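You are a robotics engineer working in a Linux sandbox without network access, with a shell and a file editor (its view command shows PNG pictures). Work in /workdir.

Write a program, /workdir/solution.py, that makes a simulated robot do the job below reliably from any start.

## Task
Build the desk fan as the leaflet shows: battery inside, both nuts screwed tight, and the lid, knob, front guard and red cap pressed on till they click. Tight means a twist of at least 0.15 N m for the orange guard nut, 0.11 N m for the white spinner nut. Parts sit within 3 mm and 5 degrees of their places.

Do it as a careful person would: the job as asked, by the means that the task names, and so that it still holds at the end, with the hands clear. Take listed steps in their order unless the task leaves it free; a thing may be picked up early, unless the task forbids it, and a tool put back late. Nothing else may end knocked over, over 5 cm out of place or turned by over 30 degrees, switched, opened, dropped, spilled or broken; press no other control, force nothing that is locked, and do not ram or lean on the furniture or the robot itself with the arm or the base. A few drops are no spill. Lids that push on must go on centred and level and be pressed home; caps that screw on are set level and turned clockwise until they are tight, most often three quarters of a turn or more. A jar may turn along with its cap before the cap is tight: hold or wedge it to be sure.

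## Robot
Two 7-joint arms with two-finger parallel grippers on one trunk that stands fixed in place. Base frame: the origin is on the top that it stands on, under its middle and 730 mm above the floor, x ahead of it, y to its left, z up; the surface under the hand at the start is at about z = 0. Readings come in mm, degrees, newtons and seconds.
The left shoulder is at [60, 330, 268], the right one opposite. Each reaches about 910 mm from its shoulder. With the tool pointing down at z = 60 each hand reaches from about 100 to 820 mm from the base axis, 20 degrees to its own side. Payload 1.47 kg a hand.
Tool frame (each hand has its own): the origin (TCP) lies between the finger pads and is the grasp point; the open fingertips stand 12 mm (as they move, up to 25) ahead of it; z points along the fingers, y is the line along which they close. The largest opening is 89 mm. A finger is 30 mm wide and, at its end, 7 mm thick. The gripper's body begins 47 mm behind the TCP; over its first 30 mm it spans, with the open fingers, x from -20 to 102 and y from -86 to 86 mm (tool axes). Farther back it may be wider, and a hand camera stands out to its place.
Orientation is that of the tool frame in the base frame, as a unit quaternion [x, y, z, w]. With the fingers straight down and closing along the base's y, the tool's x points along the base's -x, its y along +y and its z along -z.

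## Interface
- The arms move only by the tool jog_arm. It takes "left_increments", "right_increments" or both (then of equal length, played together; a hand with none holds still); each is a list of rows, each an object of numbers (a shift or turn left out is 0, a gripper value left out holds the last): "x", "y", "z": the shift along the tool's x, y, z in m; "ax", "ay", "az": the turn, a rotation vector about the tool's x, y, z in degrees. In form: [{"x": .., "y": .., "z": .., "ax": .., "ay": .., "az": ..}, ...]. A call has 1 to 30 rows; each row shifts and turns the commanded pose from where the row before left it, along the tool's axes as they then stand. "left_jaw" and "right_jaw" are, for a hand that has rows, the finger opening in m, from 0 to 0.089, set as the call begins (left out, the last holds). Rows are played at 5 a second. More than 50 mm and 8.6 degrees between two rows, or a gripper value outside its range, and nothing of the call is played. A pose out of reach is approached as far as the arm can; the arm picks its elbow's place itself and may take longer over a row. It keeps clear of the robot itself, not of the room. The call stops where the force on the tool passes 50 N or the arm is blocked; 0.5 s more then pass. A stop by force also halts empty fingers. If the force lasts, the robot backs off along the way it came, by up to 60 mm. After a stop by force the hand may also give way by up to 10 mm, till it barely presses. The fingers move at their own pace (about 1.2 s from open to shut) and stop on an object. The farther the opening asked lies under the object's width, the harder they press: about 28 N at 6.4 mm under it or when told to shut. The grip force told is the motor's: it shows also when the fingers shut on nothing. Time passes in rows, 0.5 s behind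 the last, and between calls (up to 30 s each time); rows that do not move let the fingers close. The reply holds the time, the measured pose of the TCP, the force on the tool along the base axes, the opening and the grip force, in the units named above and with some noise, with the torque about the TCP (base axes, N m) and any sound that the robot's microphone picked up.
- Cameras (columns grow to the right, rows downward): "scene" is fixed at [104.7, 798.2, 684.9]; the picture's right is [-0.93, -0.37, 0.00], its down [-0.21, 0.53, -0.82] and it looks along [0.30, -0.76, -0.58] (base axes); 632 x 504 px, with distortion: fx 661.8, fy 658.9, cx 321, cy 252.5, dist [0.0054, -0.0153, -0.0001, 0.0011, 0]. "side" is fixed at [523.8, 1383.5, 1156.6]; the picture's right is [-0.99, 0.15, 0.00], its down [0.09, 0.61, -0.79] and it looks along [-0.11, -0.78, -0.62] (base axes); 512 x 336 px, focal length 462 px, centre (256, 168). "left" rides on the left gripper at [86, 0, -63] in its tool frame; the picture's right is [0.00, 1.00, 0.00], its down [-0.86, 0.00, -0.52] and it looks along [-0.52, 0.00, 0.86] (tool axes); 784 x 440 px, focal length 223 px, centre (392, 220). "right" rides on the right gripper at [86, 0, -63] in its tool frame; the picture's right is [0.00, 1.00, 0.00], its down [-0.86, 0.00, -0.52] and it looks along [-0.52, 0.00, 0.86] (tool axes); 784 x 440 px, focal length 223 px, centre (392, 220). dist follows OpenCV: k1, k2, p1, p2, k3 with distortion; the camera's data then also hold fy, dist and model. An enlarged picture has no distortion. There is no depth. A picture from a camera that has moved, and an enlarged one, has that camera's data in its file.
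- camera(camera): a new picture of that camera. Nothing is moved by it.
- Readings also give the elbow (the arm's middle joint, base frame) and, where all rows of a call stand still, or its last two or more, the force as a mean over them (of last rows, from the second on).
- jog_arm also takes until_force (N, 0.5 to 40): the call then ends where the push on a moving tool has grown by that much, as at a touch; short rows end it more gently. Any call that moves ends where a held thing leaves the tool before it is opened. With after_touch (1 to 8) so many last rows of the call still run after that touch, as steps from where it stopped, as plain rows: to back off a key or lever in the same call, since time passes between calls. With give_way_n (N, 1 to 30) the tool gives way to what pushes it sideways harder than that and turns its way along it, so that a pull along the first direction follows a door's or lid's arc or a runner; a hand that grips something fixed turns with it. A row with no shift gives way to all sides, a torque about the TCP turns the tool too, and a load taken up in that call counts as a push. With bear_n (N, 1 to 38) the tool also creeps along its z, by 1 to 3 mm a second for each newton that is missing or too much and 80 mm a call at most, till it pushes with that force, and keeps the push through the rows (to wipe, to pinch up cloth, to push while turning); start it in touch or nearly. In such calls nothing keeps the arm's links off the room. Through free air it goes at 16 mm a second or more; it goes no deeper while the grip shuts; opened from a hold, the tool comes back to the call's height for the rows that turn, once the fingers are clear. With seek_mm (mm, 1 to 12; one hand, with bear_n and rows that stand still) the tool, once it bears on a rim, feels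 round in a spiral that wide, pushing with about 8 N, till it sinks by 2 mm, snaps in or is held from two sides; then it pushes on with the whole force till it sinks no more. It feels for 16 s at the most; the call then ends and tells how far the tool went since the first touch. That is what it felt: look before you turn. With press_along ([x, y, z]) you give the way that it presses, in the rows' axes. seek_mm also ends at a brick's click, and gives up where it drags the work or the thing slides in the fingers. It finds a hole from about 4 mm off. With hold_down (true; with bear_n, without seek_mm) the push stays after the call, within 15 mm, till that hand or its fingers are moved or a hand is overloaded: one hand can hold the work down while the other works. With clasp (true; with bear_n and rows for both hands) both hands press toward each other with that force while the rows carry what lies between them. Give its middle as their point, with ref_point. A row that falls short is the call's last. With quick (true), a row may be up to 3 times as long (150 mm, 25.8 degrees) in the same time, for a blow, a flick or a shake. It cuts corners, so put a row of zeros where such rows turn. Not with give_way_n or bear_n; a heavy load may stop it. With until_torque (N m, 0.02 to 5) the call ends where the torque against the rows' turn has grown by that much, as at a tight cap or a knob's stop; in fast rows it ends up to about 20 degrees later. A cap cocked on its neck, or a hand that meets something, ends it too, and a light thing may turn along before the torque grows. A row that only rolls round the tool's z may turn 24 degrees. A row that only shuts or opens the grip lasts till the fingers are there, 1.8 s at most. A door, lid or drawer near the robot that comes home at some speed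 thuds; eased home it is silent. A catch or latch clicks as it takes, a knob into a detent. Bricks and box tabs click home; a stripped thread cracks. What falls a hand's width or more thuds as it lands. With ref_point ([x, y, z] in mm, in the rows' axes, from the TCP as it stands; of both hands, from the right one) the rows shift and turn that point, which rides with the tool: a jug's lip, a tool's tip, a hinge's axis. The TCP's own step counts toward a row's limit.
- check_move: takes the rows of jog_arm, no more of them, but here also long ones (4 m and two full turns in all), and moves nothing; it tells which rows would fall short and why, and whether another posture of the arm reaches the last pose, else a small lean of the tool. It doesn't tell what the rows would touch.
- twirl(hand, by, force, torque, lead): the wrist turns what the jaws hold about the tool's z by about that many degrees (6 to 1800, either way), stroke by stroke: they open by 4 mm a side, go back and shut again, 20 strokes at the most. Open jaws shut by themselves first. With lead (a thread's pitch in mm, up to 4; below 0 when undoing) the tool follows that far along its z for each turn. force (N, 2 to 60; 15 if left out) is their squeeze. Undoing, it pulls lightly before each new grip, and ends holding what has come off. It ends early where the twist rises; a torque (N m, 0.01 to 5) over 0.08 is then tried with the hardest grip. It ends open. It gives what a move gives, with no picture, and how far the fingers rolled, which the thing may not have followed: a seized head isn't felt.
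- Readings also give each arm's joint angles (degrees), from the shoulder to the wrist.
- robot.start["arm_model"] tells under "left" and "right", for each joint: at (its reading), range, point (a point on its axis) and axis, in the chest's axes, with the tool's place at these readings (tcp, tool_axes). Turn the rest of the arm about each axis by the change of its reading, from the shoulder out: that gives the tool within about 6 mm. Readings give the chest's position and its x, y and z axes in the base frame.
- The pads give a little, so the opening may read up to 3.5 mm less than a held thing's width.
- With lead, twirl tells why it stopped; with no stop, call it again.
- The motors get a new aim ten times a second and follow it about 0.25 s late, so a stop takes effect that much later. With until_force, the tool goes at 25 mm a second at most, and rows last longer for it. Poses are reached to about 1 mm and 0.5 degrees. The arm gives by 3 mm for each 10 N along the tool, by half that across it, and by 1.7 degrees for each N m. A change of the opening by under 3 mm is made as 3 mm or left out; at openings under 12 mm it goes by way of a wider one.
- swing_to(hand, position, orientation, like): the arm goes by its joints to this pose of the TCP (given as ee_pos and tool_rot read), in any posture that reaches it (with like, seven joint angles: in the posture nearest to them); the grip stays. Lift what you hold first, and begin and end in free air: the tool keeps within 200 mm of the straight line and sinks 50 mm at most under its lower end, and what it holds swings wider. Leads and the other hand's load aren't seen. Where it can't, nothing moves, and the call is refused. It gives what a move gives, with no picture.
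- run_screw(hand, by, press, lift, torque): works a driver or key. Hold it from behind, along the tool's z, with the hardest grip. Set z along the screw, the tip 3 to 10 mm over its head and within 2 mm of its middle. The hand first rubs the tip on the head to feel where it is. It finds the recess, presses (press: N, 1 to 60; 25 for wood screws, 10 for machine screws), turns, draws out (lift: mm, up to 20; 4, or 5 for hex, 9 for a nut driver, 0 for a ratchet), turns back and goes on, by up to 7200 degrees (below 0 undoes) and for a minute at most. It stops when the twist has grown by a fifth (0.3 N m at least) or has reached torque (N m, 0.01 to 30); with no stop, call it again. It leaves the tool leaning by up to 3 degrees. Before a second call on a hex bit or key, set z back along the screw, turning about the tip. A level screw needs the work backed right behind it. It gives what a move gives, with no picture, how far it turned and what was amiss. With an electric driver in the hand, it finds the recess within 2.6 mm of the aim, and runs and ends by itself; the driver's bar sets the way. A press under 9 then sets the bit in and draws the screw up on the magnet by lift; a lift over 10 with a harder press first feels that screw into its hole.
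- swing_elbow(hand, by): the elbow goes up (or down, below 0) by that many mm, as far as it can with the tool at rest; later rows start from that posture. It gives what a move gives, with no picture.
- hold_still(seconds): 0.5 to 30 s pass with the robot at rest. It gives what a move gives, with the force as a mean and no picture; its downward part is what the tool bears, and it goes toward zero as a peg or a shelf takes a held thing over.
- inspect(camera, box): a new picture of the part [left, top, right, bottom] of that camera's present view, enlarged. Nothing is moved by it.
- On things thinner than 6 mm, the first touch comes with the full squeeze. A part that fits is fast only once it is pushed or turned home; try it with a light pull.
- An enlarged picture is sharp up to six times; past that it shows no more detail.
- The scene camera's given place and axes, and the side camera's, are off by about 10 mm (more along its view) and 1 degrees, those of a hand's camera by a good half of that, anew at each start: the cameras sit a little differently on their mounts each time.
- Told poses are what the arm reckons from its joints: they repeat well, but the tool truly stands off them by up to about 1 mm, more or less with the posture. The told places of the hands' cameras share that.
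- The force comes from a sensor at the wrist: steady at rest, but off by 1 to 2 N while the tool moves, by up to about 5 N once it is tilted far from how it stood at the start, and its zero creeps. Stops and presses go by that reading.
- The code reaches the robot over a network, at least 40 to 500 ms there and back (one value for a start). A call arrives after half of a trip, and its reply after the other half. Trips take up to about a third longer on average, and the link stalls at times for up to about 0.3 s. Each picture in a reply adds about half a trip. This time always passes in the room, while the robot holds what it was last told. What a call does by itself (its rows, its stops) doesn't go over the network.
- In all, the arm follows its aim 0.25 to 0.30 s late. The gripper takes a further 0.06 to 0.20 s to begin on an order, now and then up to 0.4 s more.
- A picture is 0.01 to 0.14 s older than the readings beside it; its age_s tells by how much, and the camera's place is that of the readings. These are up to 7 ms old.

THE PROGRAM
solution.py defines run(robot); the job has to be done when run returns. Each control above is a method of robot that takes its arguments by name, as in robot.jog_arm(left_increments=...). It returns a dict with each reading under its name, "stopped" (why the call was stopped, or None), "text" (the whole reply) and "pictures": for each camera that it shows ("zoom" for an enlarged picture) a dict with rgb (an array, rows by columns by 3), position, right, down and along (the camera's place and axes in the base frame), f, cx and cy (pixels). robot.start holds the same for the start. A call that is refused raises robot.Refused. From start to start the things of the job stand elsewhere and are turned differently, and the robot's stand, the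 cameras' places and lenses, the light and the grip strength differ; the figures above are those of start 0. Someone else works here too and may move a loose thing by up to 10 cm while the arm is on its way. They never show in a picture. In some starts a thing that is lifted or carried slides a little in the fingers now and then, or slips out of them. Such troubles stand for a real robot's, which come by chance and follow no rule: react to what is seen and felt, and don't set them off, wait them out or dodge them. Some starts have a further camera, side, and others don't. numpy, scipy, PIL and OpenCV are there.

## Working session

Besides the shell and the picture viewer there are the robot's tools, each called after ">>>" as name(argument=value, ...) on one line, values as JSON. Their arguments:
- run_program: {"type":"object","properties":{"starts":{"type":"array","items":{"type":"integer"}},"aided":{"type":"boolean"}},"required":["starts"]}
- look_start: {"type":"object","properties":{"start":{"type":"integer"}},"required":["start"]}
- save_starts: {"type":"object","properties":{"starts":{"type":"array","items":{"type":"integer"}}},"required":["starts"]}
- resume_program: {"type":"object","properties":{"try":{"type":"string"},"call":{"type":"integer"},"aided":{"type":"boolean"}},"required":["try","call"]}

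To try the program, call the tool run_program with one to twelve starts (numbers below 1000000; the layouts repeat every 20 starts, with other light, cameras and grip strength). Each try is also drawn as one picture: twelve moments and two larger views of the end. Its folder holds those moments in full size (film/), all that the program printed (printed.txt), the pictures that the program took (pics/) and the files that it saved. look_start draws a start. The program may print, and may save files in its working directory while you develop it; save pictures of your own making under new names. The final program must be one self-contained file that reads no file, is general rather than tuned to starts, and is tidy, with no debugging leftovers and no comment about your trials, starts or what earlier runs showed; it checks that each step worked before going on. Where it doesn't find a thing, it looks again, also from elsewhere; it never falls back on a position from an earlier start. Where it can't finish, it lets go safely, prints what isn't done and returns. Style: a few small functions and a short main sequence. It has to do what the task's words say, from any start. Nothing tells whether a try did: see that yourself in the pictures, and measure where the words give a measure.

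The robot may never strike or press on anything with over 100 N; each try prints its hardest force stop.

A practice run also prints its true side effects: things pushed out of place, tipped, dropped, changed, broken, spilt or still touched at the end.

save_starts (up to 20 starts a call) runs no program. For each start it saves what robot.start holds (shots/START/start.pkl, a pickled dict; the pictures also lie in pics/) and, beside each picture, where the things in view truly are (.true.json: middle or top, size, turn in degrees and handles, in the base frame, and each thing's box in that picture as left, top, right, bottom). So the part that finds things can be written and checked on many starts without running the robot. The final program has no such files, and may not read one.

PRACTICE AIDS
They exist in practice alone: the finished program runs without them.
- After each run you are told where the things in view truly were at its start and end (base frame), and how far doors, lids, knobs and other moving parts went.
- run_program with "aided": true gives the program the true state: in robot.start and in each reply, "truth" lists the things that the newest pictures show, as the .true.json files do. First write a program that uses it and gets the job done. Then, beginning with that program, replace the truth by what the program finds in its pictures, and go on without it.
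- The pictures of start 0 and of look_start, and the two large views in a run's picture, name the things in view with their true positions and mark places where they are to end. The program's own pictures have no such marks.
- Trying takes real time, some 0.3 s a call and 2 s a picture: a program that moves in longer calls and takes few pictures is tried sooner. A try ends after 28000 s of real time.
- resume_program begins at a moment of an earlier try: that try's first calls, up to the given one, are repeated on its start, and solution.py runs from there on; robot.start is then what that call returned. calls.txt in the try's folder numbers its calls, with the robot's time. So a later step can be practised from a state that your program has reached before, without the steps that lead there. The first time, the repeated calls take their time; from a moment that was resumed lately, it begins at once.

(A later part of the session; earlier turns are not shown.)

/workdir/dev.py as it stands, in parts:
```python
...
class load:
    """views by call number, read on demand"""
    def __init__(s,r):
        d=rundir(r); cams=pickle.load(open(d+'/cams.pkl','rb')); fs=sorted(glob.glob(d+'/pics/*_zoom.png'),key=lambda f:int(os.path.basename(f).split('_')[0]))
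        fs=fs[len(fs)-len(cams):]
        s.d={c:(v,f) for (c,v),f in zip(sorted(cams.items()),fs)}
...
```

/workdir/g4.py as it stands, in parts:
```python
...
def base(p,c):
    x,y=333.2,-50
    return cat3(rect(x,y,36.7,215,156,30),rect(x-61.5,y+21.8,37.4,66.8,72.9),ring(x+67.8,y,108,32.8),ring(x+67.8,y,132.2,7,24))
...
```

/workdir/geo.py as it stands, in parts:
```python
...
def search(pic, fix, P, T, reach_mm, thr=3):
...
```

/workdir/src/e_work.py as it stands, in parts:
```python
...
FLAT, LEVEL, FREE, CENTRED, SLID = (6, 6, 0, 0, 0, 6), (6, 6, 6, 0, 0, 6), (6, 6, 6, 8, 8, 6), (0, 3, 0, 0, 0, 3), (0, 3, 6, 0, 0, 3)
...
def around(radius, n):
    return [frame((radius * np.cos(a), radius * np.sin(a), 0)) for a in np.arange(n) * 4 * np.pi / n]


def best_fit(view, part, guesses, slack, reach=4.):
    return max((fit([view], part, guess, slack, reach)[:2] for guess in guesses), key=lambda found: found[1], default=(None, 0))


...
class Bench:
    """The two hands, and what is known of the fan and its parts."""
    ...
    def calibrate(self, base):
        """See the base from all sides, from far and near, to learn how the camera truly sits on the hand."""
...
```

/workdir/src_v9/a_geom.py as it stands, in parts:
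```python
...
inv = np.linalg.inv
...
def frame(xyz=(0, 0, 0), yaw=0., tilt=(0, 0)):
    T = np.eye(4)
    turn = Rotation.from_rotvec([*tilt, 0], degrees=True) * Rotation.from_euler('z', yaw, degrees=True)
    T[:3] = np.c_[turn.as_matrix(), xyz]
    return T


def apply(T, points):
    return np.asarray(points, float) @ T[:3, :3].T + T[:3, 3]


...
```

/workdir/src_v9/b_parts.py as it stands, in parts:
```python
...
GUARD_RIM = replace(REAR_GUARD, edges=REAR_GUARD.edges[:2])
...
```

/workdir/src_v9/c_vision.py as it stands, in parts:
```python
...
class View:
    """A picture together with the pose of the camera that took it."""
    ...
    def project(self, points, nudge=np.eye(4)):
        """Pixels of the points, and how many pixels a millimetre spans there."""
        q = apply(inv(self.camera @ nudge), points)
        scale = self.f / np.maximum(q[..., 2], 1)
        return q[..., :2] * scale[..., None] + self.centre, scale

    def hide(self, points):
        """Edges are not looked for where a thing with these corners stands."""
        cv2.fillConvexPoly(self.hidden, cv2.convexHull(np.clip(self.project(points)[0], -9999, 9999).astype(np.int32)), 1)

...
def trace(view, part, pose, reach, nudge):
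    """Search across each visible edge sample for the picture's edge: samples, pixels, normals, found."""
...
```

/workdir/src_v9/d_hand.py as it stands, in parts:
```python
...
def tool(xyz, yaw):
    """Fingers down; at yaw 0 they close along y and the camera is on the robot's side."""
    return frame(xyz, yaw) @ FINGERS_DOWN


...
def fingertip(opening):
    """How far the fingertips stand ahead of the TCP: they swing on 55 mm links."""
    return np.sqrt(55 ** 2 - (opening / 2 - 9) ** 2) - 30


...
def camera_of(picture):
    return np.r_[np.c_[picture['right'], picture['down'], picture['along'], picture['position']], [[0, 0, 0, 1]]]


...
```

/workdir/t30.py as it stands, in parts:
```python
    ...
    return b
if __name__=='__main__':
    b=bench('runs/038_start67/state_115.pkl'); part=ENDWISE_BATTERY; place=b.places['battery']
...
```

View /workdir/m.png

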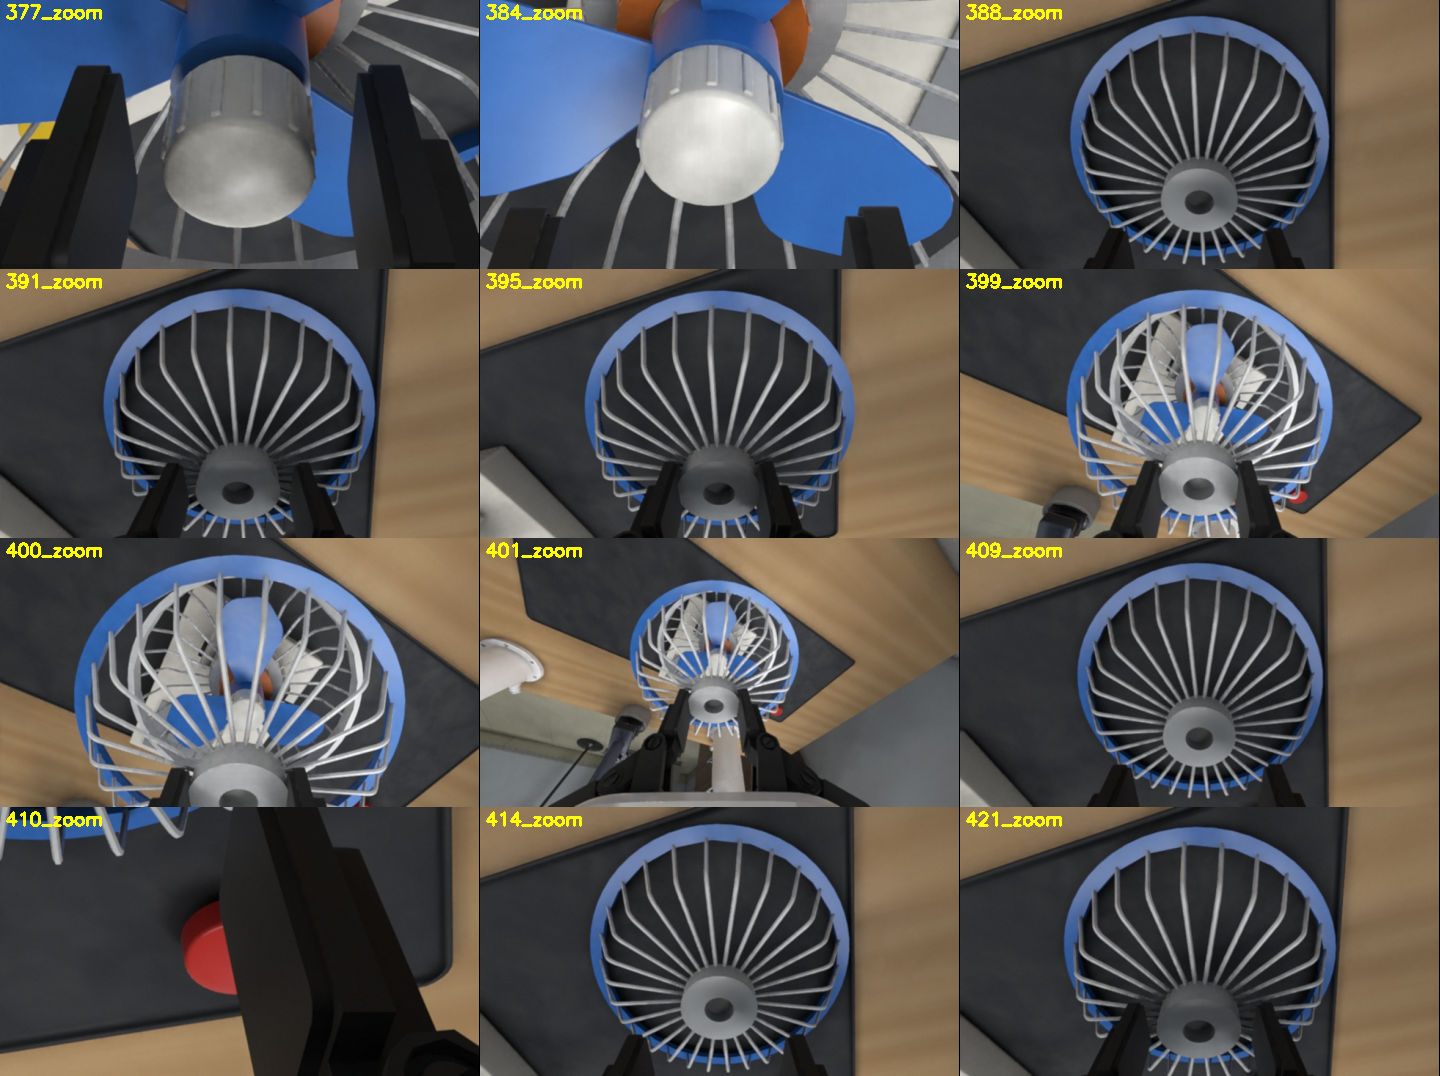

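```bash
cd /workdir && python3 - <<'E'
import glob,re,collections
import numpy as np
q=collections.defaultdict(list)
for f in sorted(glob.glob('runs/03[3579]_*/log.txt')+glob.glob('runs/040_*/log.txt')):
    part=None
    for l in open(f):
        if '=====' in l: part=l.split('===== ')[1].strip()
        m=re.search(r' sight (\D+?) +\[(.*?)\].* q ([\d.]+) moved \[(.*?)\]',l)
        if m: q[part,m[1]].append((float(m[3]),f[5:16]))
for k,v in q.items():
    v.sort(); print(k,len(v),'median',np.median([a for a,_ in v]),[(a,b[-2:]) for a,b in v[:6]])
E
cat replay.py | head -40; cat runs/042_start111/pics/400_zoom.json | tr -d ' \n' | cut -c1-600
```

```text
('battery', 'base') 57 median 0.78 [(0.7, '80'), (0.72, '94'), (0.74, '51'), (0.74, '65'), (0.74, '86'), (0.75, '42')]
('lid', 'base') 49 median 0.62 [(0.55, '53'), (0.57, '44'), (0.58, '87'), (0.58, '98'), (0.59, '50'), (0.59, '49')]
('knob', 'base') 49 median 0.82 [(0.72, '98'), (0.74, '44'), (0.75, '91'), (0.76, '52'), (0.76, '60'), (0.77, '55')]
('rear guard', 'base') 51 median 0.56 [(0.45, '99'), (0.49, '58'), (0.49, '95'), (0.51, '61'), (0.51, '64'), (0.52, '42')]
('guard nut', 'rear guard') 48 median 0.81 [(0.69, '97'), (0.71, '51'), (0.72, '50'), (0.73, '94'), (0.74, '67'), (0.77, '59')]
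('blade', 'guard nut') 48 median 0.97 [(0.9, '98'), (0.94, '40'), (0.94, '88'), (0.95, '55'), (0.95, '57'), (0.95, '81')]
('spinner nut', 'blade') 48 median 0.86 [(0.74, '63'), (0.8, '83'), (0.81, '90'), (0.82, '61'), (0.82, '98'), (0.83, '54')]
('front guard', 'rear guard') 48 median 0.57 [(0.38, '60'), (0.47, '45'), (0.47, '61'), (0.47, '67'), (0.49, '79'), (0.5, '67')]
('red cap', 'front guard') 47 median 0.86 [(0.77, '99'), (0.78, '53'), (0.78, '60'), (0.78, '63'), (0.78, '81'), (0.78, '83')]
('blade', 'base') 2 median 0.42500000000000004 [(0.39, '55'), (0.46, '88')]
exec(open('/workdir/dev.py').read())
import time
FLAT, LEVEL, FREE = LYING = [(6, 6, 0, 0, 0, 6), (6, 6, 6, 0, 0, 6), (6, 6, 6, 8, 8, 6)]
HELD = [(0, 3, 0, 0, 0, 3), (0, 3, 6, 0, 0, 3), LEVEL, FREE]
def explain(view, part, guess, held):
    fits=[]
    for reach in (4, 10):
        fits += [(rank, *fit([view], part, raised(guess,-sunk), slack, reach, view.tool if held else None)) for rank, slack in enumerate(HELD if held else LYING) for sunk in ((0,4,8) if rank==1 else (0,))]
        fits = [f for f in fits if f[1][2, 3] > TRAY_Z - 8]
        best = max((f[2] for f in fits), default=0)
        if best > .85: break
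    r, pose, q, _ = min(fits, key=lambda f: (f[2] < best - .15, f[0], -f[2]), default=(0, guess, 0, 0))
    return r,pose,q,best,reach
P={p.name:p for p in PARTS}
out=[]
for r in sys.argv[2:]:
    V=load(r)
    for n in notes(r):
        if len(n['fits'])<2 or n['part'] not in P: continue
        v=masked(V[n['call']]); part=P[n['part']]; g=n['guess']
        held=abs(v.width-part.width)<3.6 and norm((g-v.tool)[2,3])<90
        if part is BATTERY and 8<g[2,3]<26 and abs(wrap(yaw_of(g)-90,180))<3 and g[0,3]<300: part=SUNK_BATTERY
        t=time.time(); rank,pose,q,best,reach=explain(v,part,g,held)
        out.append(dict(run=r,call=n['call'],part=n['part'],held=held,guess=g,old=n['pose'],oq=max(f[1] for f in n['fits']),new=pose,q=q,best=best,rank=rank,reach=reach,truth=n['truth'],t=time.time()-t))
pickle.dump(out,open(sys.argv[1],'wb'))
{"position":[477.1,-57.2,330.5],"right":[0.4925,-0.8703,0.0036],"down":[-0.743,-0.4183,0.5226],"along":[-0.4533,-0.26,-0.8526],"f":437.6,"cx":408.7,"cy":324.1,"age_s":0.041}
```

```bash
cd /workdir && cat dev.py | head -40; cat > t32.py <<'E'
from t30 import *
import json,glob
run='runs/042_start111'
Z=sorted(glob.glob(run+'/pics/*_zoom.png'))
calls=[int(l.split()[0]) for l in open(run+'/calls.txt') if l.split()[-1]=='inspect']
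def pic(f):
    p=json.load(open(f[:-3]+'json')); p['rgb']=cv2.imread(f)[:,:,::-1].copy(); return p
told=inv(tool((0,0,0),0))
def told_mount():
    M=np.eye(4); M[:3]=np.c_[[0,1,0],[-.857,0,-.515],[-.515,0,.857],[86,0,-63]]; return M
class Stub:
    sign=-1
    def __init__(s,files): s.files=list(files); s.mount=np.eye(4)
    def travel(s,*a): pass
    def look(s,*a):
        p=pic(s.files.pop(0)); return View(p,camera_of(p))
b=Bench.__new__(Bench); b.hand=Stub(Z[8:14])
print(calls[:16], b.calibrate(frame((334,-100,4))), b.base[:3,3]); NUDGE=b.hand.mount
def view(f,width=43):
    p=pic(f); v=View(p,camera_of(p)@NUDGE); v.tool=camera_of(p)@inv(told_mount())
    for side in (1,-1): v.hide(apply(v.tool,[(x,side*(width/2+y),z) for x in (-16,16) for y in (-1,13) for z in (-40,fingertip(width)+1)]))
    return v
VIEWS=[view(Z[calls.index(c-2)]) for c in (351,380,408,436,460,488,514)]
seat=frame((402.5,-102.5,109.4))
if __name__=='__main__':
    for v in VIEWS:
        pose,q=best_fit(v,GUARD_RIM,[s@seat for s in around(0,1)+around(7,7)],FLAT)
        null=[best_fit(v,GUARD_RIM,[s@o@seat for s in around(0,1)+around(7,7)],FLAT)[1] for o in around(30,3)]
        print(pose[:3,3],round(q,2),'null',np.array(null)*100)
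    v=VIEWS[0]; pose,q=best_fit(v,GUARD_RIM,[seat],FLAT)
    im=cv2.resize(np.ascontiguousarray(v.rgb[:,:,::-1].astype(np.uint8)),None,fx=2,fy=2)
    pts,target,across,found=trace(v,GUARD_RIM,pose,.7,np.eye(4)); uv,sc=v.project(apply(pose,pts))
    ok=found&(abs(((uv-target)*across).sum(1)/sc)<.5)
    for (u,w),o in zip(uv,ok): cv2.circle(im,(int(u*2+1),int(w*2+1)),2,(0,255,0) if o else (255,0,255),-1)
    cv2.imwrite('m.png',im[60:880,300:1300])
E
python3 t32.py
```

```text
import glob,json,pickle,sys,os
import numpy as np,cv2
src=''.join(open('/workdir/src/'+f).read() for f in ('a_geom.py','b_parts.py','c_vision.py','d_hand.py'))
import sys,types
exec(src,globals())
np.set_printoptions(precision=2, suppress=True, linewidth=200)
def rundir(r): return sorted(glob.glob(f'/workdir/runs/{r}*'))[0]
class load:
    """views by call number, read on demand"""
    def __init__(s,r):
        d=rundir(r); cams=pickle.load(open(d+'/cams.pkl','rb')); fs=sorted(glob.glob(d+'/pics/*_zoom.png'),key=lambda f:int(os.path.basename(f).split('_')[0]))
        fs=fs[len(fs)-len(cams):]
        s.d={c:(v,f) for (c,v),f in zip(sorted(cams.items()),fs)}
    def keys(s): return list(s.d)
    def __getitem__(s,c):
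        (side,cam,pose,w),f=s.d[c]
        j=json.load(open(f[:-4]+'.json'))
        pic=dict(rgb=cv2.imread(f)[:,:,::-1],f=j['f'],cx=j['cx'],cy=j['cy'])
        v=View(pic,cam); v.side,v.tool,v.width,v.file,v.pic=side,pose,w,f,pic
        return v
def ps(T):
    r = Rotation.from_matrix((T @ inv(frame(yaw=yaw_of(T))))[:3, :3]).as_rotvec(degrees=True)
    return f"{T[:3, 3]} yaw {yaw_of(T):.1f} tilt {r[:2]}"
def recal(V):
    """give the early views the calibrated mount"""
    last={v.side:inv(v.tool)@v.camera for v in V.values()}
    for v in V.values(): v.camera=v.tool@last[v.side]
    return V
def masked(v):
    import copy
    v=copy.copy(v); v.hidden=v.hidden*0
    for side in (1,-1):
        v.hide(apply(v.tool,[(x, side * (v.width / 2 + y), z) for x in (-16, 16) for y in (-1, 13) for z in (-40, fingertip(v.width) + 1)]))
    return v
import re
def fits(r,name):
    out=[]
    for l in open(rundir(r)+'/log.txt'):
        m=re.match(r'\[ *(\d+) +\d+s\] +fit f(\d+) '+name+r' \[(.*?)\] yaw (\S+) tilt \[(.*?)\] q (\S+) moved \[(.*?)\](?: T \[(.*?)\] (\S+))?',l)
        if m: out.append(dict(call=int(m[1]),f=int(m[2]),pose=frame(np.array(m[3].split(),float),float(m[4]),np.array(m[5].split(),float)),q=float(m[6]),moved=np.array(m[7].split(),float),T=m[8] and np.array(m[8].split(','),float),Ty=m[9] and float(m[9])))
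[3, 5, 7, 10, 13, 15, 18, 23, 25, 27, 30, 33, 35, 38, 42, 43] True [ 332.1 -100.4    4. ]
[ 401.2 -103.8  109.4] 0.62 null [21.9 25.7 21.2]
[ 401.3 -103.7  109.4] 0.59 null [24.  26.3 22.9]
[ 401.4 -103.9  109.4] 0.54 null [25.5 24.4 22.3]
[ 401.3 -103.6  109.4] 0.56 null [25.5 23.3 21.4]
[ 401.3 -103.8  109.4] 0.56 null [22.8 23.9 21.8]
[ 401.  -103.7  109.4] 0.57 null [20.  25.1 21.9]
[ 401.4 -103.7  109.4] 0.58 null [24.5 25.  23.3]
```

View /workdir/m.png

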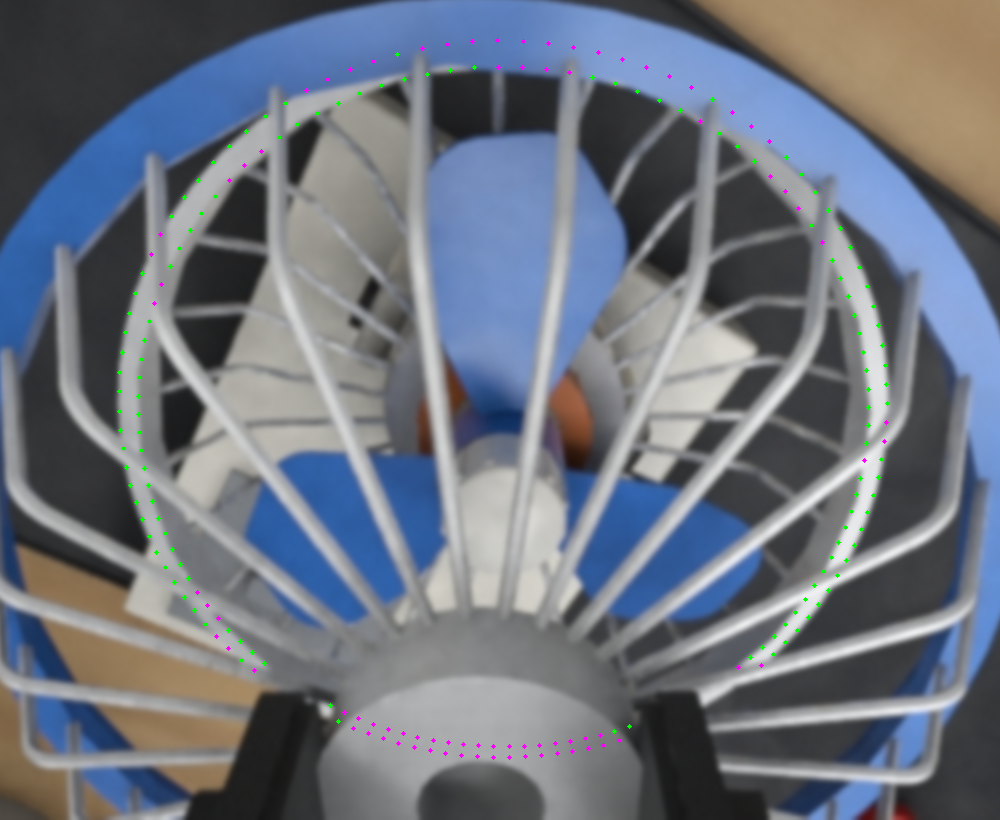

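```bash
cd /workdir && cmp solution.py solution_final2.py && echo same && wc -l src/*.py && cat t32.py && cat t30.py
```

```text
same
   98 src/a_geom.py
   85 src/b_parts.py
  147 src/c_vision.py
  198 src/d_hand.py
   50 src/e_exp.py
   15 src/e_exp2.py
  439 src/e_work.py
   19 src/f_bias.py
   26 src/f_drop.py
   12 src/f_look.py
   15 src/f_right.py
   17 src/f_try.py
  402 src/tmp.py
   31 src/y_inject.py
  113 src/z_debug.py
 1667 total
from t30 import *
import json,glob
run='runs/042_start111'
Z=sorted(glob.glob(run+'/pics/*_zoom.png'))
calls=[int(l.split()[0]) for l in open(run+'/calls.txt') if l.split()[-1]=='inspect']
def pic(f):
    p=json.load(open(f[:-3]+'json')); p['rgb']=cv2.imread(f)[:,:,::-1].copy(); return p
told=inv(tool((0,0,0),0))
def told_mount():
    M=np.eye(4); M[:3]=np.c_[[0,1,0],[-.857,0,-.515],[-.515,0,.857],[86,0,-63]]; return M
class Stub:
    sign=-1
    def __init__(s,files): s.files=list(files); s.mount=np.eye(4)
    def travel(s,*a): pass
    def look(s,*a):
        p=pic(s.files.pop(0)); return View(p,camera_of(p))
b=Bench.__new__(Bench); b.hand=Stub(Z[8:14])
print(calls[:16], b.calibrate(frame((334,-100,4))), b.base[:3,3]); NUDGE=b.hand.mount
def view(f,width=43):
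    p=pic(f); v=View(p,camera_of(p)@NUDGE); v.tool=camera_of(p)@inv(told_mount())
    for side in (1,-1): v.hide(apply(v.tool,[(x,side*(width/2+y),z) for x in (-16,16) for y in (-1,13) for z in (-40,fingertip(width)+1)]))
    return v
VIEWS=[view(Z[calls.index(c-2)]) for c in (351,380,408,436,460,488,514)]
seat=frame((402.5,-102.5,109.4))
if __name__=='__main__':
    for v in VIEWS:
        pose,q=best_fit(v,GUARD_RIM,[s@seat for s in around(0,1)+around(7,7)],FLAT)
        null=[best_fit(v,GUARD_RIM,[s@o@seat for s in around(0,1)+around(7,7)],FLAT)[1] for o in around(30,3)]
        print(pose[:3,3],round(q,2),'null',np.array(null)*100)
    v=VIEWS[0]; pose,q=best_fit(v,GUARD_RIM,[seat],FLAT)
    im=cv2.resize(np.ascontiguousarray(v.rgb[:,:,::-1].astype(np.uint8)),None,fx=2,fy=2)
    pts,target,across,found=trace(v,GUARD_RIM,pose,.7,np.eye(4)); uv,sc=v.project(apply(pose,pts))
    ok=found&(abs(((uv-target)*across).sum(1)/sc)<.5)
    for (u,w),o in zip(uv,ok): cv2.circle(im,(int(u*2+1),int(w*2+1)),2,(0,255,0) if o else (255,0,255),-1)
    cv2.imwrite('m.png',im[60:880,300:1300])
import pickle,sys,numpy as np,types
src=''.join(open('/workdir/src/'+f).read() for f in 'a_geom.py b_parts.py c_vision.py d_hand.py e_work.py'.split())
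S=types.ModuleType('S'); sys.modules['S']=S; exec(src,S.__dict__)
from S import *
np.set_printoptions(precision=1,suppress=True,linewidth=200)
def bench(path):
    st=pickle.load(open(path,'rb'))
    b=Bench.__new__(Bench); b.hands=[]
    for side in ('left','right'):
        h=Hand.__new__(Hand); h.side,h.sign=side,1 if side=='left' else -1; h.shoulder=SHOULDER*(1,h.sign); b.hands.append(h)
    b.base,b.hand,b.places,b.homes,b.fitted,b.held,b.blocked=st['base'],b.hands[st['active']],st['places'],st['homes'],[],None,[]
    return b
if __name__=='__main__':
    b=bench('runs/038_start67/state_115.pkl'); part=ENDWISE_BATTERY; place=b.places['battery']
    things={p.name:apply(b.seat(p) if p is BASE else b.places[p.name],np.concatenate([*p.edges,*p.bulk])[:,0]) for p in (BASE,BLADE,REAR_GUARD)}
    for yaw in (0,180):
        for lean in (0,-8,8,-15,15,-24,24):
            g=frame(yaw=yaw+90)@pinch(part,(0,0,part.tips+max(15*np.sin(np.radians(abs(lean)))-1.5,0)),lean)
            print(yaw,lean,(place@g)[:3,3],{k:round(float(clearances(place@g,84,[v])[0]),1) for k,v in things.items()},'strain',round(b.hand.strain(place@g),1))
```

```bash
cd /workdir && cat src/e_work.py
```

```text
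# ---------------------------------------------------------------- the work

# Slacks for a fit; the last two are in the axes of a tool that holds the part.
FLAT, LEVEL, FREE, CENTRED, SLID = (6, 6, 0, 0, 0, 6), (6, 6, 6, 0, 0, 6), (6, 6, 6, 8, 8, 6), (0, 3, 0, 0, 0, 3), (0, 3, 6, 0, 0, 3)
# The slanting camera sees a seat a little too near; this shift of the tool makes up for it.
AIM = frame((-.4, -.25, 0))
# Where the hand stands to calibrate its camera: x and y from the base, height and turn.
VANTAGES = [(-15, 70, 270, 0), (-15, -70, 270, 0), (-60, 0, 160, 90), (15, -70, 270, 180), (15, 70, 270, 180), (-60, 0, 160, 270)]
# Where it searches from (x and y from the base, and turn), and where it looks (half depth, half width, height, by outline).
LOOKOUTS = [(0, 0, 0), (0, 200, 0), (15, 200, 180), (15, 0, 180), (0, -120, 0), (15, -120, 180)]
SEARCHES = [(200, 480, TRAY_Z, False), (160, 90, 37, True), (200, 480, 40, False),
            (170, 170, 105, False), (170, 170, 150, False), (170, 170, 190, False), (320, 680, 0, False)]
# The tray's rim and the plane in front of the leaflet's stand, as seen from the base.
TRAY, LEAFLET = (300, 760, (30, 0)), 215
SURROUNDINGS = np.r_[rect(*TRAY[:2], 4, at=TRAY[2], n=80, trim=0)[:, 0], [(LEAFLET, y, 100) for y in range(-500, 600, 10)]]


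class Unfinished(Exception):
    """The job cannot go on."""


def around(radius, n):
    return [frame((radius * np.cos(a), radius * np.sin(a), 0)) for a in np.arange(n) * 4 * np.pi / n]


def best_fit(view, part, guesses, slack, reach=4.):
    return max((fit([view], part, guess, slack, reach)[:2] for guess in guesses), key=lambda found: found[1], default=(None, 0))


def explanations(guess, holder, far):
    """The ways in which a part may have moved as it lies or is held, the simplest first: a slack, and poses to start from."""
    sunk = lambda pose: [raised(pose, -by) for by in (0, 4, 8)]
    if holder is None:
        return [(FLAT, [upright(guess)]), (LEVEL, sunk(upright(guess))), (FREE, [guess])]
    tips, angles = backed(holder, -20), range(-12, 13, 3) if far else []
    pivoted = [tips @ frame(tilt=angle * axis) @ inv(tips) @ guess for axis in np.eye(2) for angle in angles if angle]
    return [(CENTRED, [guess]), (SLID, sunk(guess)), (LEVEL, [guess]), (FREE, [guess, *pivoted])]


def explain(views, part, guess, holder=None):
    """The simplest pose near a guess that explains the pictures, and how well they can be explained at all."""
    fits = []
    for far in (False, True):
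        fits += [(rank, *fit(views, part, start, slack, 10 if far else 4, holder)[:2])
                 for rank, (slack, starts) in enumerate(explanations(guess, holder, far)) for start in starts]
        fits = [found for found in fits if found[1][2, 3] > TRAY_Z - 9]
        best = max((found[2] for found in fits), default=0)
        if best > .85:
            break
    return min(fits, key=lambda found: (found[2] < best - .15, found[0], -found[2]), default=(0, guess))[1], best


def label_shows(view, battery):
    x, y = np.meshgrid(np.arange(-26, 26, .5), np.arange(-12, 12, .5))
    face = view.sample(view.project(apply(battery, np.dstack([x, y, x * 0 + BATTERY.height])))[0])
    return abs(np.diff(face[..., 0])).mean() > .025 * face[..., 1].mean()


def identify(view, part, guess):
    """The first of a part's postures that explains a picture about as well as any, and its pose."""
    guesses = upright(guess), upright(explain([view], part, guess)[0])
    turned = lambda lying: [guess @ frame(yaw=yaw) for guess in guesses for yaw in range(0, lying.period or 1, 20)]
    fits = [(lying, *best_fit(view, lying, turned(lying), LEVEL, 6)) for lying in POSTURES[part]]
    lying, pose, _ = next(found for found in fits if found[2] > max(other[2] for other in fits) - .1)
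    return FLIPPED_BATTERY if lying is BATTERY and not label_shows(view, pose) else lying, pose


def glimpse_base(view, middle, half):
    """The base as a camera sees it whose place is only roughly known."""
    guesses = [guess for z in (-12, TRAY_Z, 20) for guess in spot(view, BASE, middle, half, z, count=1)]
    pose, matched = best_fit(view, BASE, guesses, (5, 5, 15, 0, 0, 3), 8)
    return pose if matched > .4 else None


class Bench:
    """The two hands, and what is known of the fan and its parts."""

    def __init__(self, robot):
        self.hands = [Hand(robot, 'left'), Hand(robot, 'right')]
        self.hand, self.held, self.blocked = self.hands[1], None, []
        self.base, self.places, self.homes, self.fitted = frame((330, 0, TRAY_Z)), {}, {}, []

    def use(self, hand):
        if hand is not self.hand:
            self.hand.park()
        self.hand = hand

    def turn_to(self, part):
        """Use the nearer arm, unless the part lies right at its foot."""
        distance = lambda hand: norm(self.places[part.name][:2, 3] - hand.shoulder)
        self.use(min(self.hands, key=lambda hand: (distance(hand) < 135, distance(hand))))

    def seat(self, part):
        return self.base @ frame(part.seat[:3], part.seat[3])

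    def seated(self, part, above):
        pose = self.places[part.name]
        error = (pose - self.seat(part))[:3, 3]
        return norm(error[:2]) < 6 and -6 < error[2] + part.radius * np.radians(tilt_of(pose)) < above + 3

    # Finding things

    def lookouts(self):
        for x, y, yaw in LOOKOUTS:
            self.hand.travel(tool(self.base[:3, 3] + (x, y * self.hand.sign, 285), yaw))
            yield self.hand.look()

    def calibrate(self, base):
        """See the base from all sides, from far and near, to learn how the camera truly sits on the hand."""
        hand, views, rough = self.hand, [], []
        for x, y, z, yaw in VANTAGES:
            hand.travel(tool((base[0, 3] + x, base[1, 3] + y * hand.sign, z), yaw * hand.sign))
            views.append(hand.look(BASE, base, 35))
            if z == TRAVEL_Z:
                rough.append((glimpse_base(views[-1], base[:2, 3], 45), views[-1].camera[:3, :3]))
                if rough[-1][0] is None:
                    return False
        base = np.mean([seen for seen, _ in rough], 0)
        base = frame([*base[:2, 3], TRAY_Z], yaw_of(base))
        shift = frame(np.mean([(base - seen)[:3, 3] @ axes for seen, axes in rough], 0))
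        for view in views:
            view.camera = view.camera @ shift
        base, matched, nudge = fit(views, BASE, base, FLAT, camera_slack=(5, 5, 5, 1, 1, 1))
        if matched > .6:
            self.base, hand.mount = base, hand.mount @ shift @ nudge
        return matched > .6

    def survey(self):
        for hand in self.hands:
            self.use(hand)
            glimpses = (glimpse_base(view, (350, 0), (130, 400)) for view in self.lookouts())
            if not any(self.calibrate(base) for base in glimpses if base is not None):
                raise Unfinished('the base was not found')
        for part in PARTS:
            self.find(part)
        self.homes = dict(self.places)

    def visible(self, part, pose):
        """Only the battery's top shows once it is down in its bay."""
        sunk = part is BATTERY and norm((pose - self.seat(part))[:2, 3]) < 15 and pose[2, 3] < 35
        return SUNK_BATTERY if sunk else part

    def settled(self, pose):
        """A part that seems to be near the tray or the table is taken to lie on it."""
        floor = TRAY_Z * slab(*TRAY)(*(inv(self.base) @ pose)[:2, 3])
        return raised(pose, floor - pose[2, 3]) if pose[2, 3] < floor + 8 else pose

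    def measure(self, part, guess, holder=None, least=.65):
        """A part's pose in a new picture, in which at least so much of its edges has to match."""
        part = self.visible(part, guess)
        pose, matched = explain([self.hand.look(part, guess)], part, guess, holder)
        if matched < least:
            raise Setback(f'the {part.name} is not where it was expected')
        self.places[part.name] = pose
        return pose

    def examine(self, part, guess):
        """How well a part shows near a guess, its posture and its pose. Off the tray, a second picture from aside gives its height."""
        hand, lying, pose = self.hand, self.visible(part, guess), guess
        plausible = lambda: norm((pose - guess)[:3, 3]) < 45 and (inv(self.base) @ pose)[0, 3] < LEAFLET - 15
        view = hand.look(lying, guess, 15)
        if lying in POSTURES:
            lying, pose = identify(view, lying, guess)
        pose, matched = explain([view], lying, self.settled(pose))
        if matched > .65 and plausible() and (pose[2, 3] > TRAY_Z + 8 or SHUT_BASE.shape(*(inv(self.base) @ pose)[:2, 3])):
            hand.rise()
            views, aside = [hand.look(lying, pose)], frame((0, 60 * hand.sign, 0))
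            hand.move(aside @ hand.pose)
            views.append(hand.look(lying, pose, 25))
            hand.move(inv(aside) @ hand.pose)
            pose, matched = explain(views, lying, pose)
        return matched * plausible(), lying, pose

    def guesses(self, part):
        """Where a part was last, then what looks like it on the tray, on top of the fan and on the table."""
        if part.name in self.places:
            yield self.places[part.name]
        for view in self.lookouts():
            for depth, width, z, outline in SEARCHES:
                yield from spot(view, part, self.base[:2, 3] + (200 - depth, 0), (depth, width), z, outline)

    def find(self, part):
        """Take the first sure sighting of a part, else the best one. Returns its posture."""
        best = .65, None, None
        for guess in self.guesses(part):
            best = max(best, self.examine(part, guess), key=lambda sighting: sighting[0])
            if best[0] > part.sure:
                break
        if best[1] is None:
            raise Unfinished(f'the {part.name} was not found')
        _, lying, self.places[part.name] = best
        return lying

    def sight(self, anchor):
        """Correct the fan's place by one of its parts."""
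        seat = self.seat(anchor)
        pose, matched = best_fit(self.hand.look(anchor, seat, 18), anchor, [shift @ seat for shift in around(0, 1) + around(7, 7)], FLAT)
        if matched < .38:
            for guess in spot(self.hand.look(), anchor, seat[:2, 3], 130, seat[2, 3], count=1):
                pose, matched = best_fit(self.hand.look(anchor, guess), anchor, [guess, guess @ frame(yaw=180)], FLAT)
        if matched < .38:
            raise Setback(f'the {anchor.name} is not where it was expected')
        self.base = pose if anchor.name == 'base' else frame((pose - seat)[:3, 3]) @ self.base

    # Picking up and putting down

    def obstacles(self, but):
        things = [(part, self.seat(part) if part is BASE or part in self.fitted else self.places[part.name])
                  for part in [BASE] + PARTS if part.name != but.name]
        return [apply(self.base, SURROUNDINGS), *(ring(65, 200, at=hand.shoulder)[:, 0] for hand in self.hands),
                *(apply(pose, np.concatenate([*part.edges, *part.bulk])[:, 0]) for part, pose in things)]

    def merit(self, part, pose, obstacles):
        """High for a pose with room round the hand, that is easy for the arm and has not been found blocked."""
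        rooms = clearances(pose, part.width + 14, obstacles)
        failures = sum(np.allclose(pose[:3], blocked[:3], atol=[.1, .1, .1, 8]) for blocked in self.blocked)
        return (3 * np.minimum(rooms - 3, 0).sum() + min(*rooms, 15) + min(*rooms, 40) / 10
                - self.hand.strain(pose) - 20 * failures)

    def best_grasp(self, part, leans=(0, -8, 8, -15, 15, -24, 24)):
        """The pose of the tool in the part's frame that leaves the most room, there and at the seat."""
        obstacles, place = self.obstacles(part), self.places[part.name]
        grasps = [frame(yaw=yaw + part.turn) @ pinch(part, (0, side, part.tips + max(15 * np.sin(np.radians(abs(lean))) - 1.5, 0)), lean)
                  for lean in leans for yaw in range(0, 360, part.period or 15) for side in {part.offset, -part.offset}]
        seats = [self.seat(part) @ frame(yaw=yaw) for yaw in range(0, 360, part.period or 90)]
        return max(grasps, key=lambda grasp: self.merit(part, place @ grasp, obstacles)
                   + max(self.merit(part, seat @ grasp, obstacles) for seat in seats) / (2 if part.period else 5))

    def reach_for(self, part, grasp):
        """Bring the open fingers round a part, checking its place on the way."""
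        hand, planned = self.hand, self.places[part.name]
        place = self.measure(part, planned)
        if norm((place - planned)[:3, 3]) > 8:
            raise Setback(f'the {part.name} has moved')
        hand.align(backed(place @ grasp, part.height - part.tips + 8))
        if hand.feel(place @ grasp):
            self.blocked.append(place @ grasp)
            raise Setback(f'the fingers met something beside the {part.name}')
        if norm((self.measure(part, place, least=.5) - place)[:3, 3]) > 3:  # the fingers now shade it
            raise Setback(f'the {part.name} has moved')

    def pick(self, part):
        hand, grasp = self.hand, self.best_grasp(part)
        above = backed(self.places[part.name] @ grasp, 45)
        if min(clearances(above, part.width + 14, self.obstacles(part))) < 0:
            raise Setback(f'there is no room to take the {part.name}')
        hand.travel(above, jaw=part.width + 14)
        self.reach_for(part, grasp)
        place = self.places[part.name]
        if place[2, 3] < TRAY_Z + 3:
            self.homes[part.name] = upright(place)
        hand.take(part)
        lifted = backed(hand.pose, 30)
        hand.move(backed(hand.pose, 4))  # the strain of the grip lets off
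        if hand.move(lifted, step=5, until_force=4.5):
            hand.feel(place @ grasp)
            raise Setback(f'the {part.name} is caught')
        self.held = inv(backed(hand.pose, -30)) @ place
        self.check_hold(part)

    def check_hold(self, part):
        hand = self.hand
        if not hand.holds(part):
            raise Setback(f'the {part.name} slipped out of the fingers')
        pose = self.measure(part, hand.pose @ self.held, hand.pose)
        self.held = inv(hand.pose) @ pose

    def let_go(self, part):
        hand, self.held = self.hand, None
        hand.release(part)
        if hand.xyz[2] < TRAVEL_Z - 25:
            hand.move(backed(hand.pose, 25), step=10, settle=0)
            hand.move(backed(hand.pose, 20), jaw=max(hand.width, part.width + 14))

    def put_down(self, part):
        """Set what the hand may still hold on the part's place on the tray, and draw back."""
        if self.held is not None:
            self.places[part.name] = home = self.homes[part.name]
            if self.hand.width > .5 and self.hand.squeeze > 3:
                self.hand.travel(raised(home @ inv(self.held), 25))
                self.hand.feel(raised(home @ inv(self.held), -4))
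        self.let_go(part)

    def make_room(self):
        """If the fingers cannot get at the battery's sides, take it by its ends and set it aside."""
        obstacles, place = self.obstacles(BATTERY), self.places[BATTERY.name]
        grasp = self.best_grasp(BATTERY)
        room = lambda pose: min(clearances(pose @ grasp, BATTERY.width + 14, obstacles))
        if room(place) < 1 and not self.seated(BATTERY, 20):
            self.pick(ENDWISE_BATTERY)
            spots = [shift @ frame((*place[:2, 3], TRAY_Z), yaw_of(place)) for radius in (20, 35, 50) for shift in around(radius, 15)]
            self.homes[BATTERY.name] = max(spots, key=lambda pose: min(room(pose), 10, *clearances(pose @ inv(self.held), 84, obstacles)))
            self.put_down(ENDWISE_BATTERY)

    def free_spot(self, part):
        """A place on the table past the tray's end where the hand has room to lean towards and away from its shoulder."""
        hand, obstacles = self.hand, self.obstacles(part)
        grid = [(x, y * hand.sign, -TRAY_Z) for x in range(-70, 170, 20) for y in (460, 485, 510)]
        spots = [frame(xyz, hand.heading(frame(xyz)) + yaw) for xyz in apply(self.base, grid) for yaw in range(130, 231, 25)]
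        return max(spots, key=lambda spot: sum(self.merit(part, spot @ pinch(part, (0, 0, 10), lean), obstacles) for lean in (-30, 0, 60)))

    def stand_up(self, part):
        """Carry a part that has fallen over to a free spot, and tip it there by quarter turns."""
        hand, spot = self.hand, self.free_spot(part)
        self.pick(part)
        self.homes[part.name] = spot @ frame(yaw=-yaw_of(inv(self.held) @ FINGERS_DOWN))
        self.put_down(part)
        for before, after in part.quarters:
            grasp = pinch(part, (after - 12, 0, 9.5), -30)
            tipped = spot @ frame((0, 0, after), tilt=(0, 90)) @ raised(grasp, -before)
            hand.move(raised(spot @ grasp, 12))
            hand.feel(spot @ grasp)
            hand.take(part)
            hand.move(raised(spot @ grasp, 15))
            hand.move(raised(tipped, 15))
            hand.feel(raised(tipped, -2))
            hand.grip(part.width + 14)
        hand.move(spot @ pinch(part, (0, 0, 60), 0))
        hand.lift_elbow()

    # Fitting

    def set_on(self, part):
        """Lower the held part onto its seat; where it lands on a rim, lift it a little and try close by, anew at each rim."""
        hand, obstacles = self.hand, self.obstacles(part)
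        turn = max((frame(yaw=yaw) for yaw in range(0, 360, part.period or 15)),
                   key=lambda turn: self.merit(part, self.seat(part) @ turn @ inv(self.held), obstacles))
        goal = lambda above: raised(self.seat(part) @ turn @ inv(self.held) @ AIM, above)
        hand.travel(goal(TRAVEL_Z - goal(0)[2, 3]))
        self.check_hold(part)
        self.sight(part.onto)
        hand.move(goal(part.entry + 12))
        self.check_hold(part)
        shifts, above, tries = around(0, 1) + around(.8, 5) + around(1.4, 5) + around(2, 5), part.entry, 0
        for _ in shifts:
            hand.align(shifts[tries] @ goal(above + 3), self.held[:3, 3])
            hand.feel(shifts[tries] @ goal(part.lowest))
            self.check_hold(part)
            if self.seated(part, part.rest):
                return
            pose = self.places[part.name]
            height = (pose - self.seat(part))[2, 3]
            before, above = above, min(height + part.radius * np.radians(tilt_of(pose)), part.entry + 2)
            tries = 0 if above < before - 5 else tries + 1
            hand.move(raised(hand.pose, above + 3 - height), step=5)
        raise Setback(f'the {part.name} did not go onto its seat')

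    def press(self, part):
        """Press on the part's top with shut fingers."""
        hand = self.hand
        top = apply(self.places[part.name], (0, 0, part.height + fingertip(0)))
        obstacles = self.obstacles(part)
        top = max((tool(top, yaw) for yaw in range(0, 360, 15)), key=lambda pose: self.merit(part, pose, obstacles))
        hand.grip(0)
        (hand.move if norm((top - hand.pose)[:2, 3]) < 40 else hand.travel)(raised(top, 25))
        hand.align(raised(top, 8))
        hand.feel(raised(top, -6))
        hand.press()
        hand.move(raised(top, 30), jaw=part.width + 14)

    def tighten(self, part):
        hand, grasp = self.hand, self.best_grasp(part, leans=[0])
        above = raised(self.places[part.name] @ grasp, 45)
        (hand.move if norm((above - hand.pose)[:2, 3]) < 40 else hand.travel)(above, jaw=part.width + 14)
        self.reach_for(part, grasp)
        for _ in range(4):
            stopped = hand.read(hand.call('twirl', hand=hand.side, by=1080, lead=1., torque=part.torque))['stopped']
            if stopped:
                break
        hand.move(raised(hand.pose, 45))
        self.measure(part, self.seat(part))
        if 'the torque asked for' not in (stopped or '') or not self.seated(part, 0):
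            raise Setback(f'the {part.name} did not come tight')

    def place(self, part):
        self.turn_to(part)
        if part is BATTERY:
            self.make_room()
        self.pick(part)
        self.set_on(part)
        self.let_go(part)
        self.measure(part, self.places[part.name])
        if not self.seated(part, part.rest):
            raise Setback(f'the {part.name} does not sit right')

    def recover(self, part):
        """Free the hand, find out anew where the part and its neighbours are, and stand it up if it has fallen over."""
        self.hand.lift_elbow()
        self.put_down(part)
        lying = self.find(part)
        for loose in PARTS[PARTS.index(part) + 1:]:
            if norm((self.places[loose.name] - self.places[part.name])[:3, 3]) < loose.radius + part.radius + 50:
                with suppress(Unfinished):
                    self.find(loose)
        if lying.quarters:
            self.turn_to(part)
            self.stand_up(lying)
            if self.find(part).quarters:
                raise Setback(f'the {part.name} does not stand upright')
        if norm((self.places[part.name] - self.seat(part))[:2, 3]) < 20:
            self.hand.rise()
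            self.sight(BASE if part in (BATTERY, LID) else SHUT_BASE)

    def build(self, part):
        heard = lambda: sum(hand.clicks for hand in self.hands)
        before = heard()
        clicked = lambda: part.clicks and heard() > before
        for attempt in range(8):
            try:
                if attempt:
                    self.recover(part)
                if not self.seated(part, part.rest):
                    self.place(part)
                if part.torque:
                    self.tighten(part)
                if part.clicks and not clicked():
                    self.press(part)
                if clicked() or not part.clicks:
                    return
            except Setback:
                if clicked():
                    return self.let_go(part)
        self.put_down(part)
        raise Unfinished(f'the {part.name} could not be fitted')


def run(robot):
    bench = Bench(robot)
    try:
        bench.survey()
        for part in PARTS:
            bench.build(part)
            bench.fitted.append(part)
    except (Unfinished, Setback) as why:
        print(f'Not done: {", ".join(part.name for part in PARTS if part not in bench.fitted)}, because {why}.')
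    with suppress(Setback):
        bench.hand.park()
```

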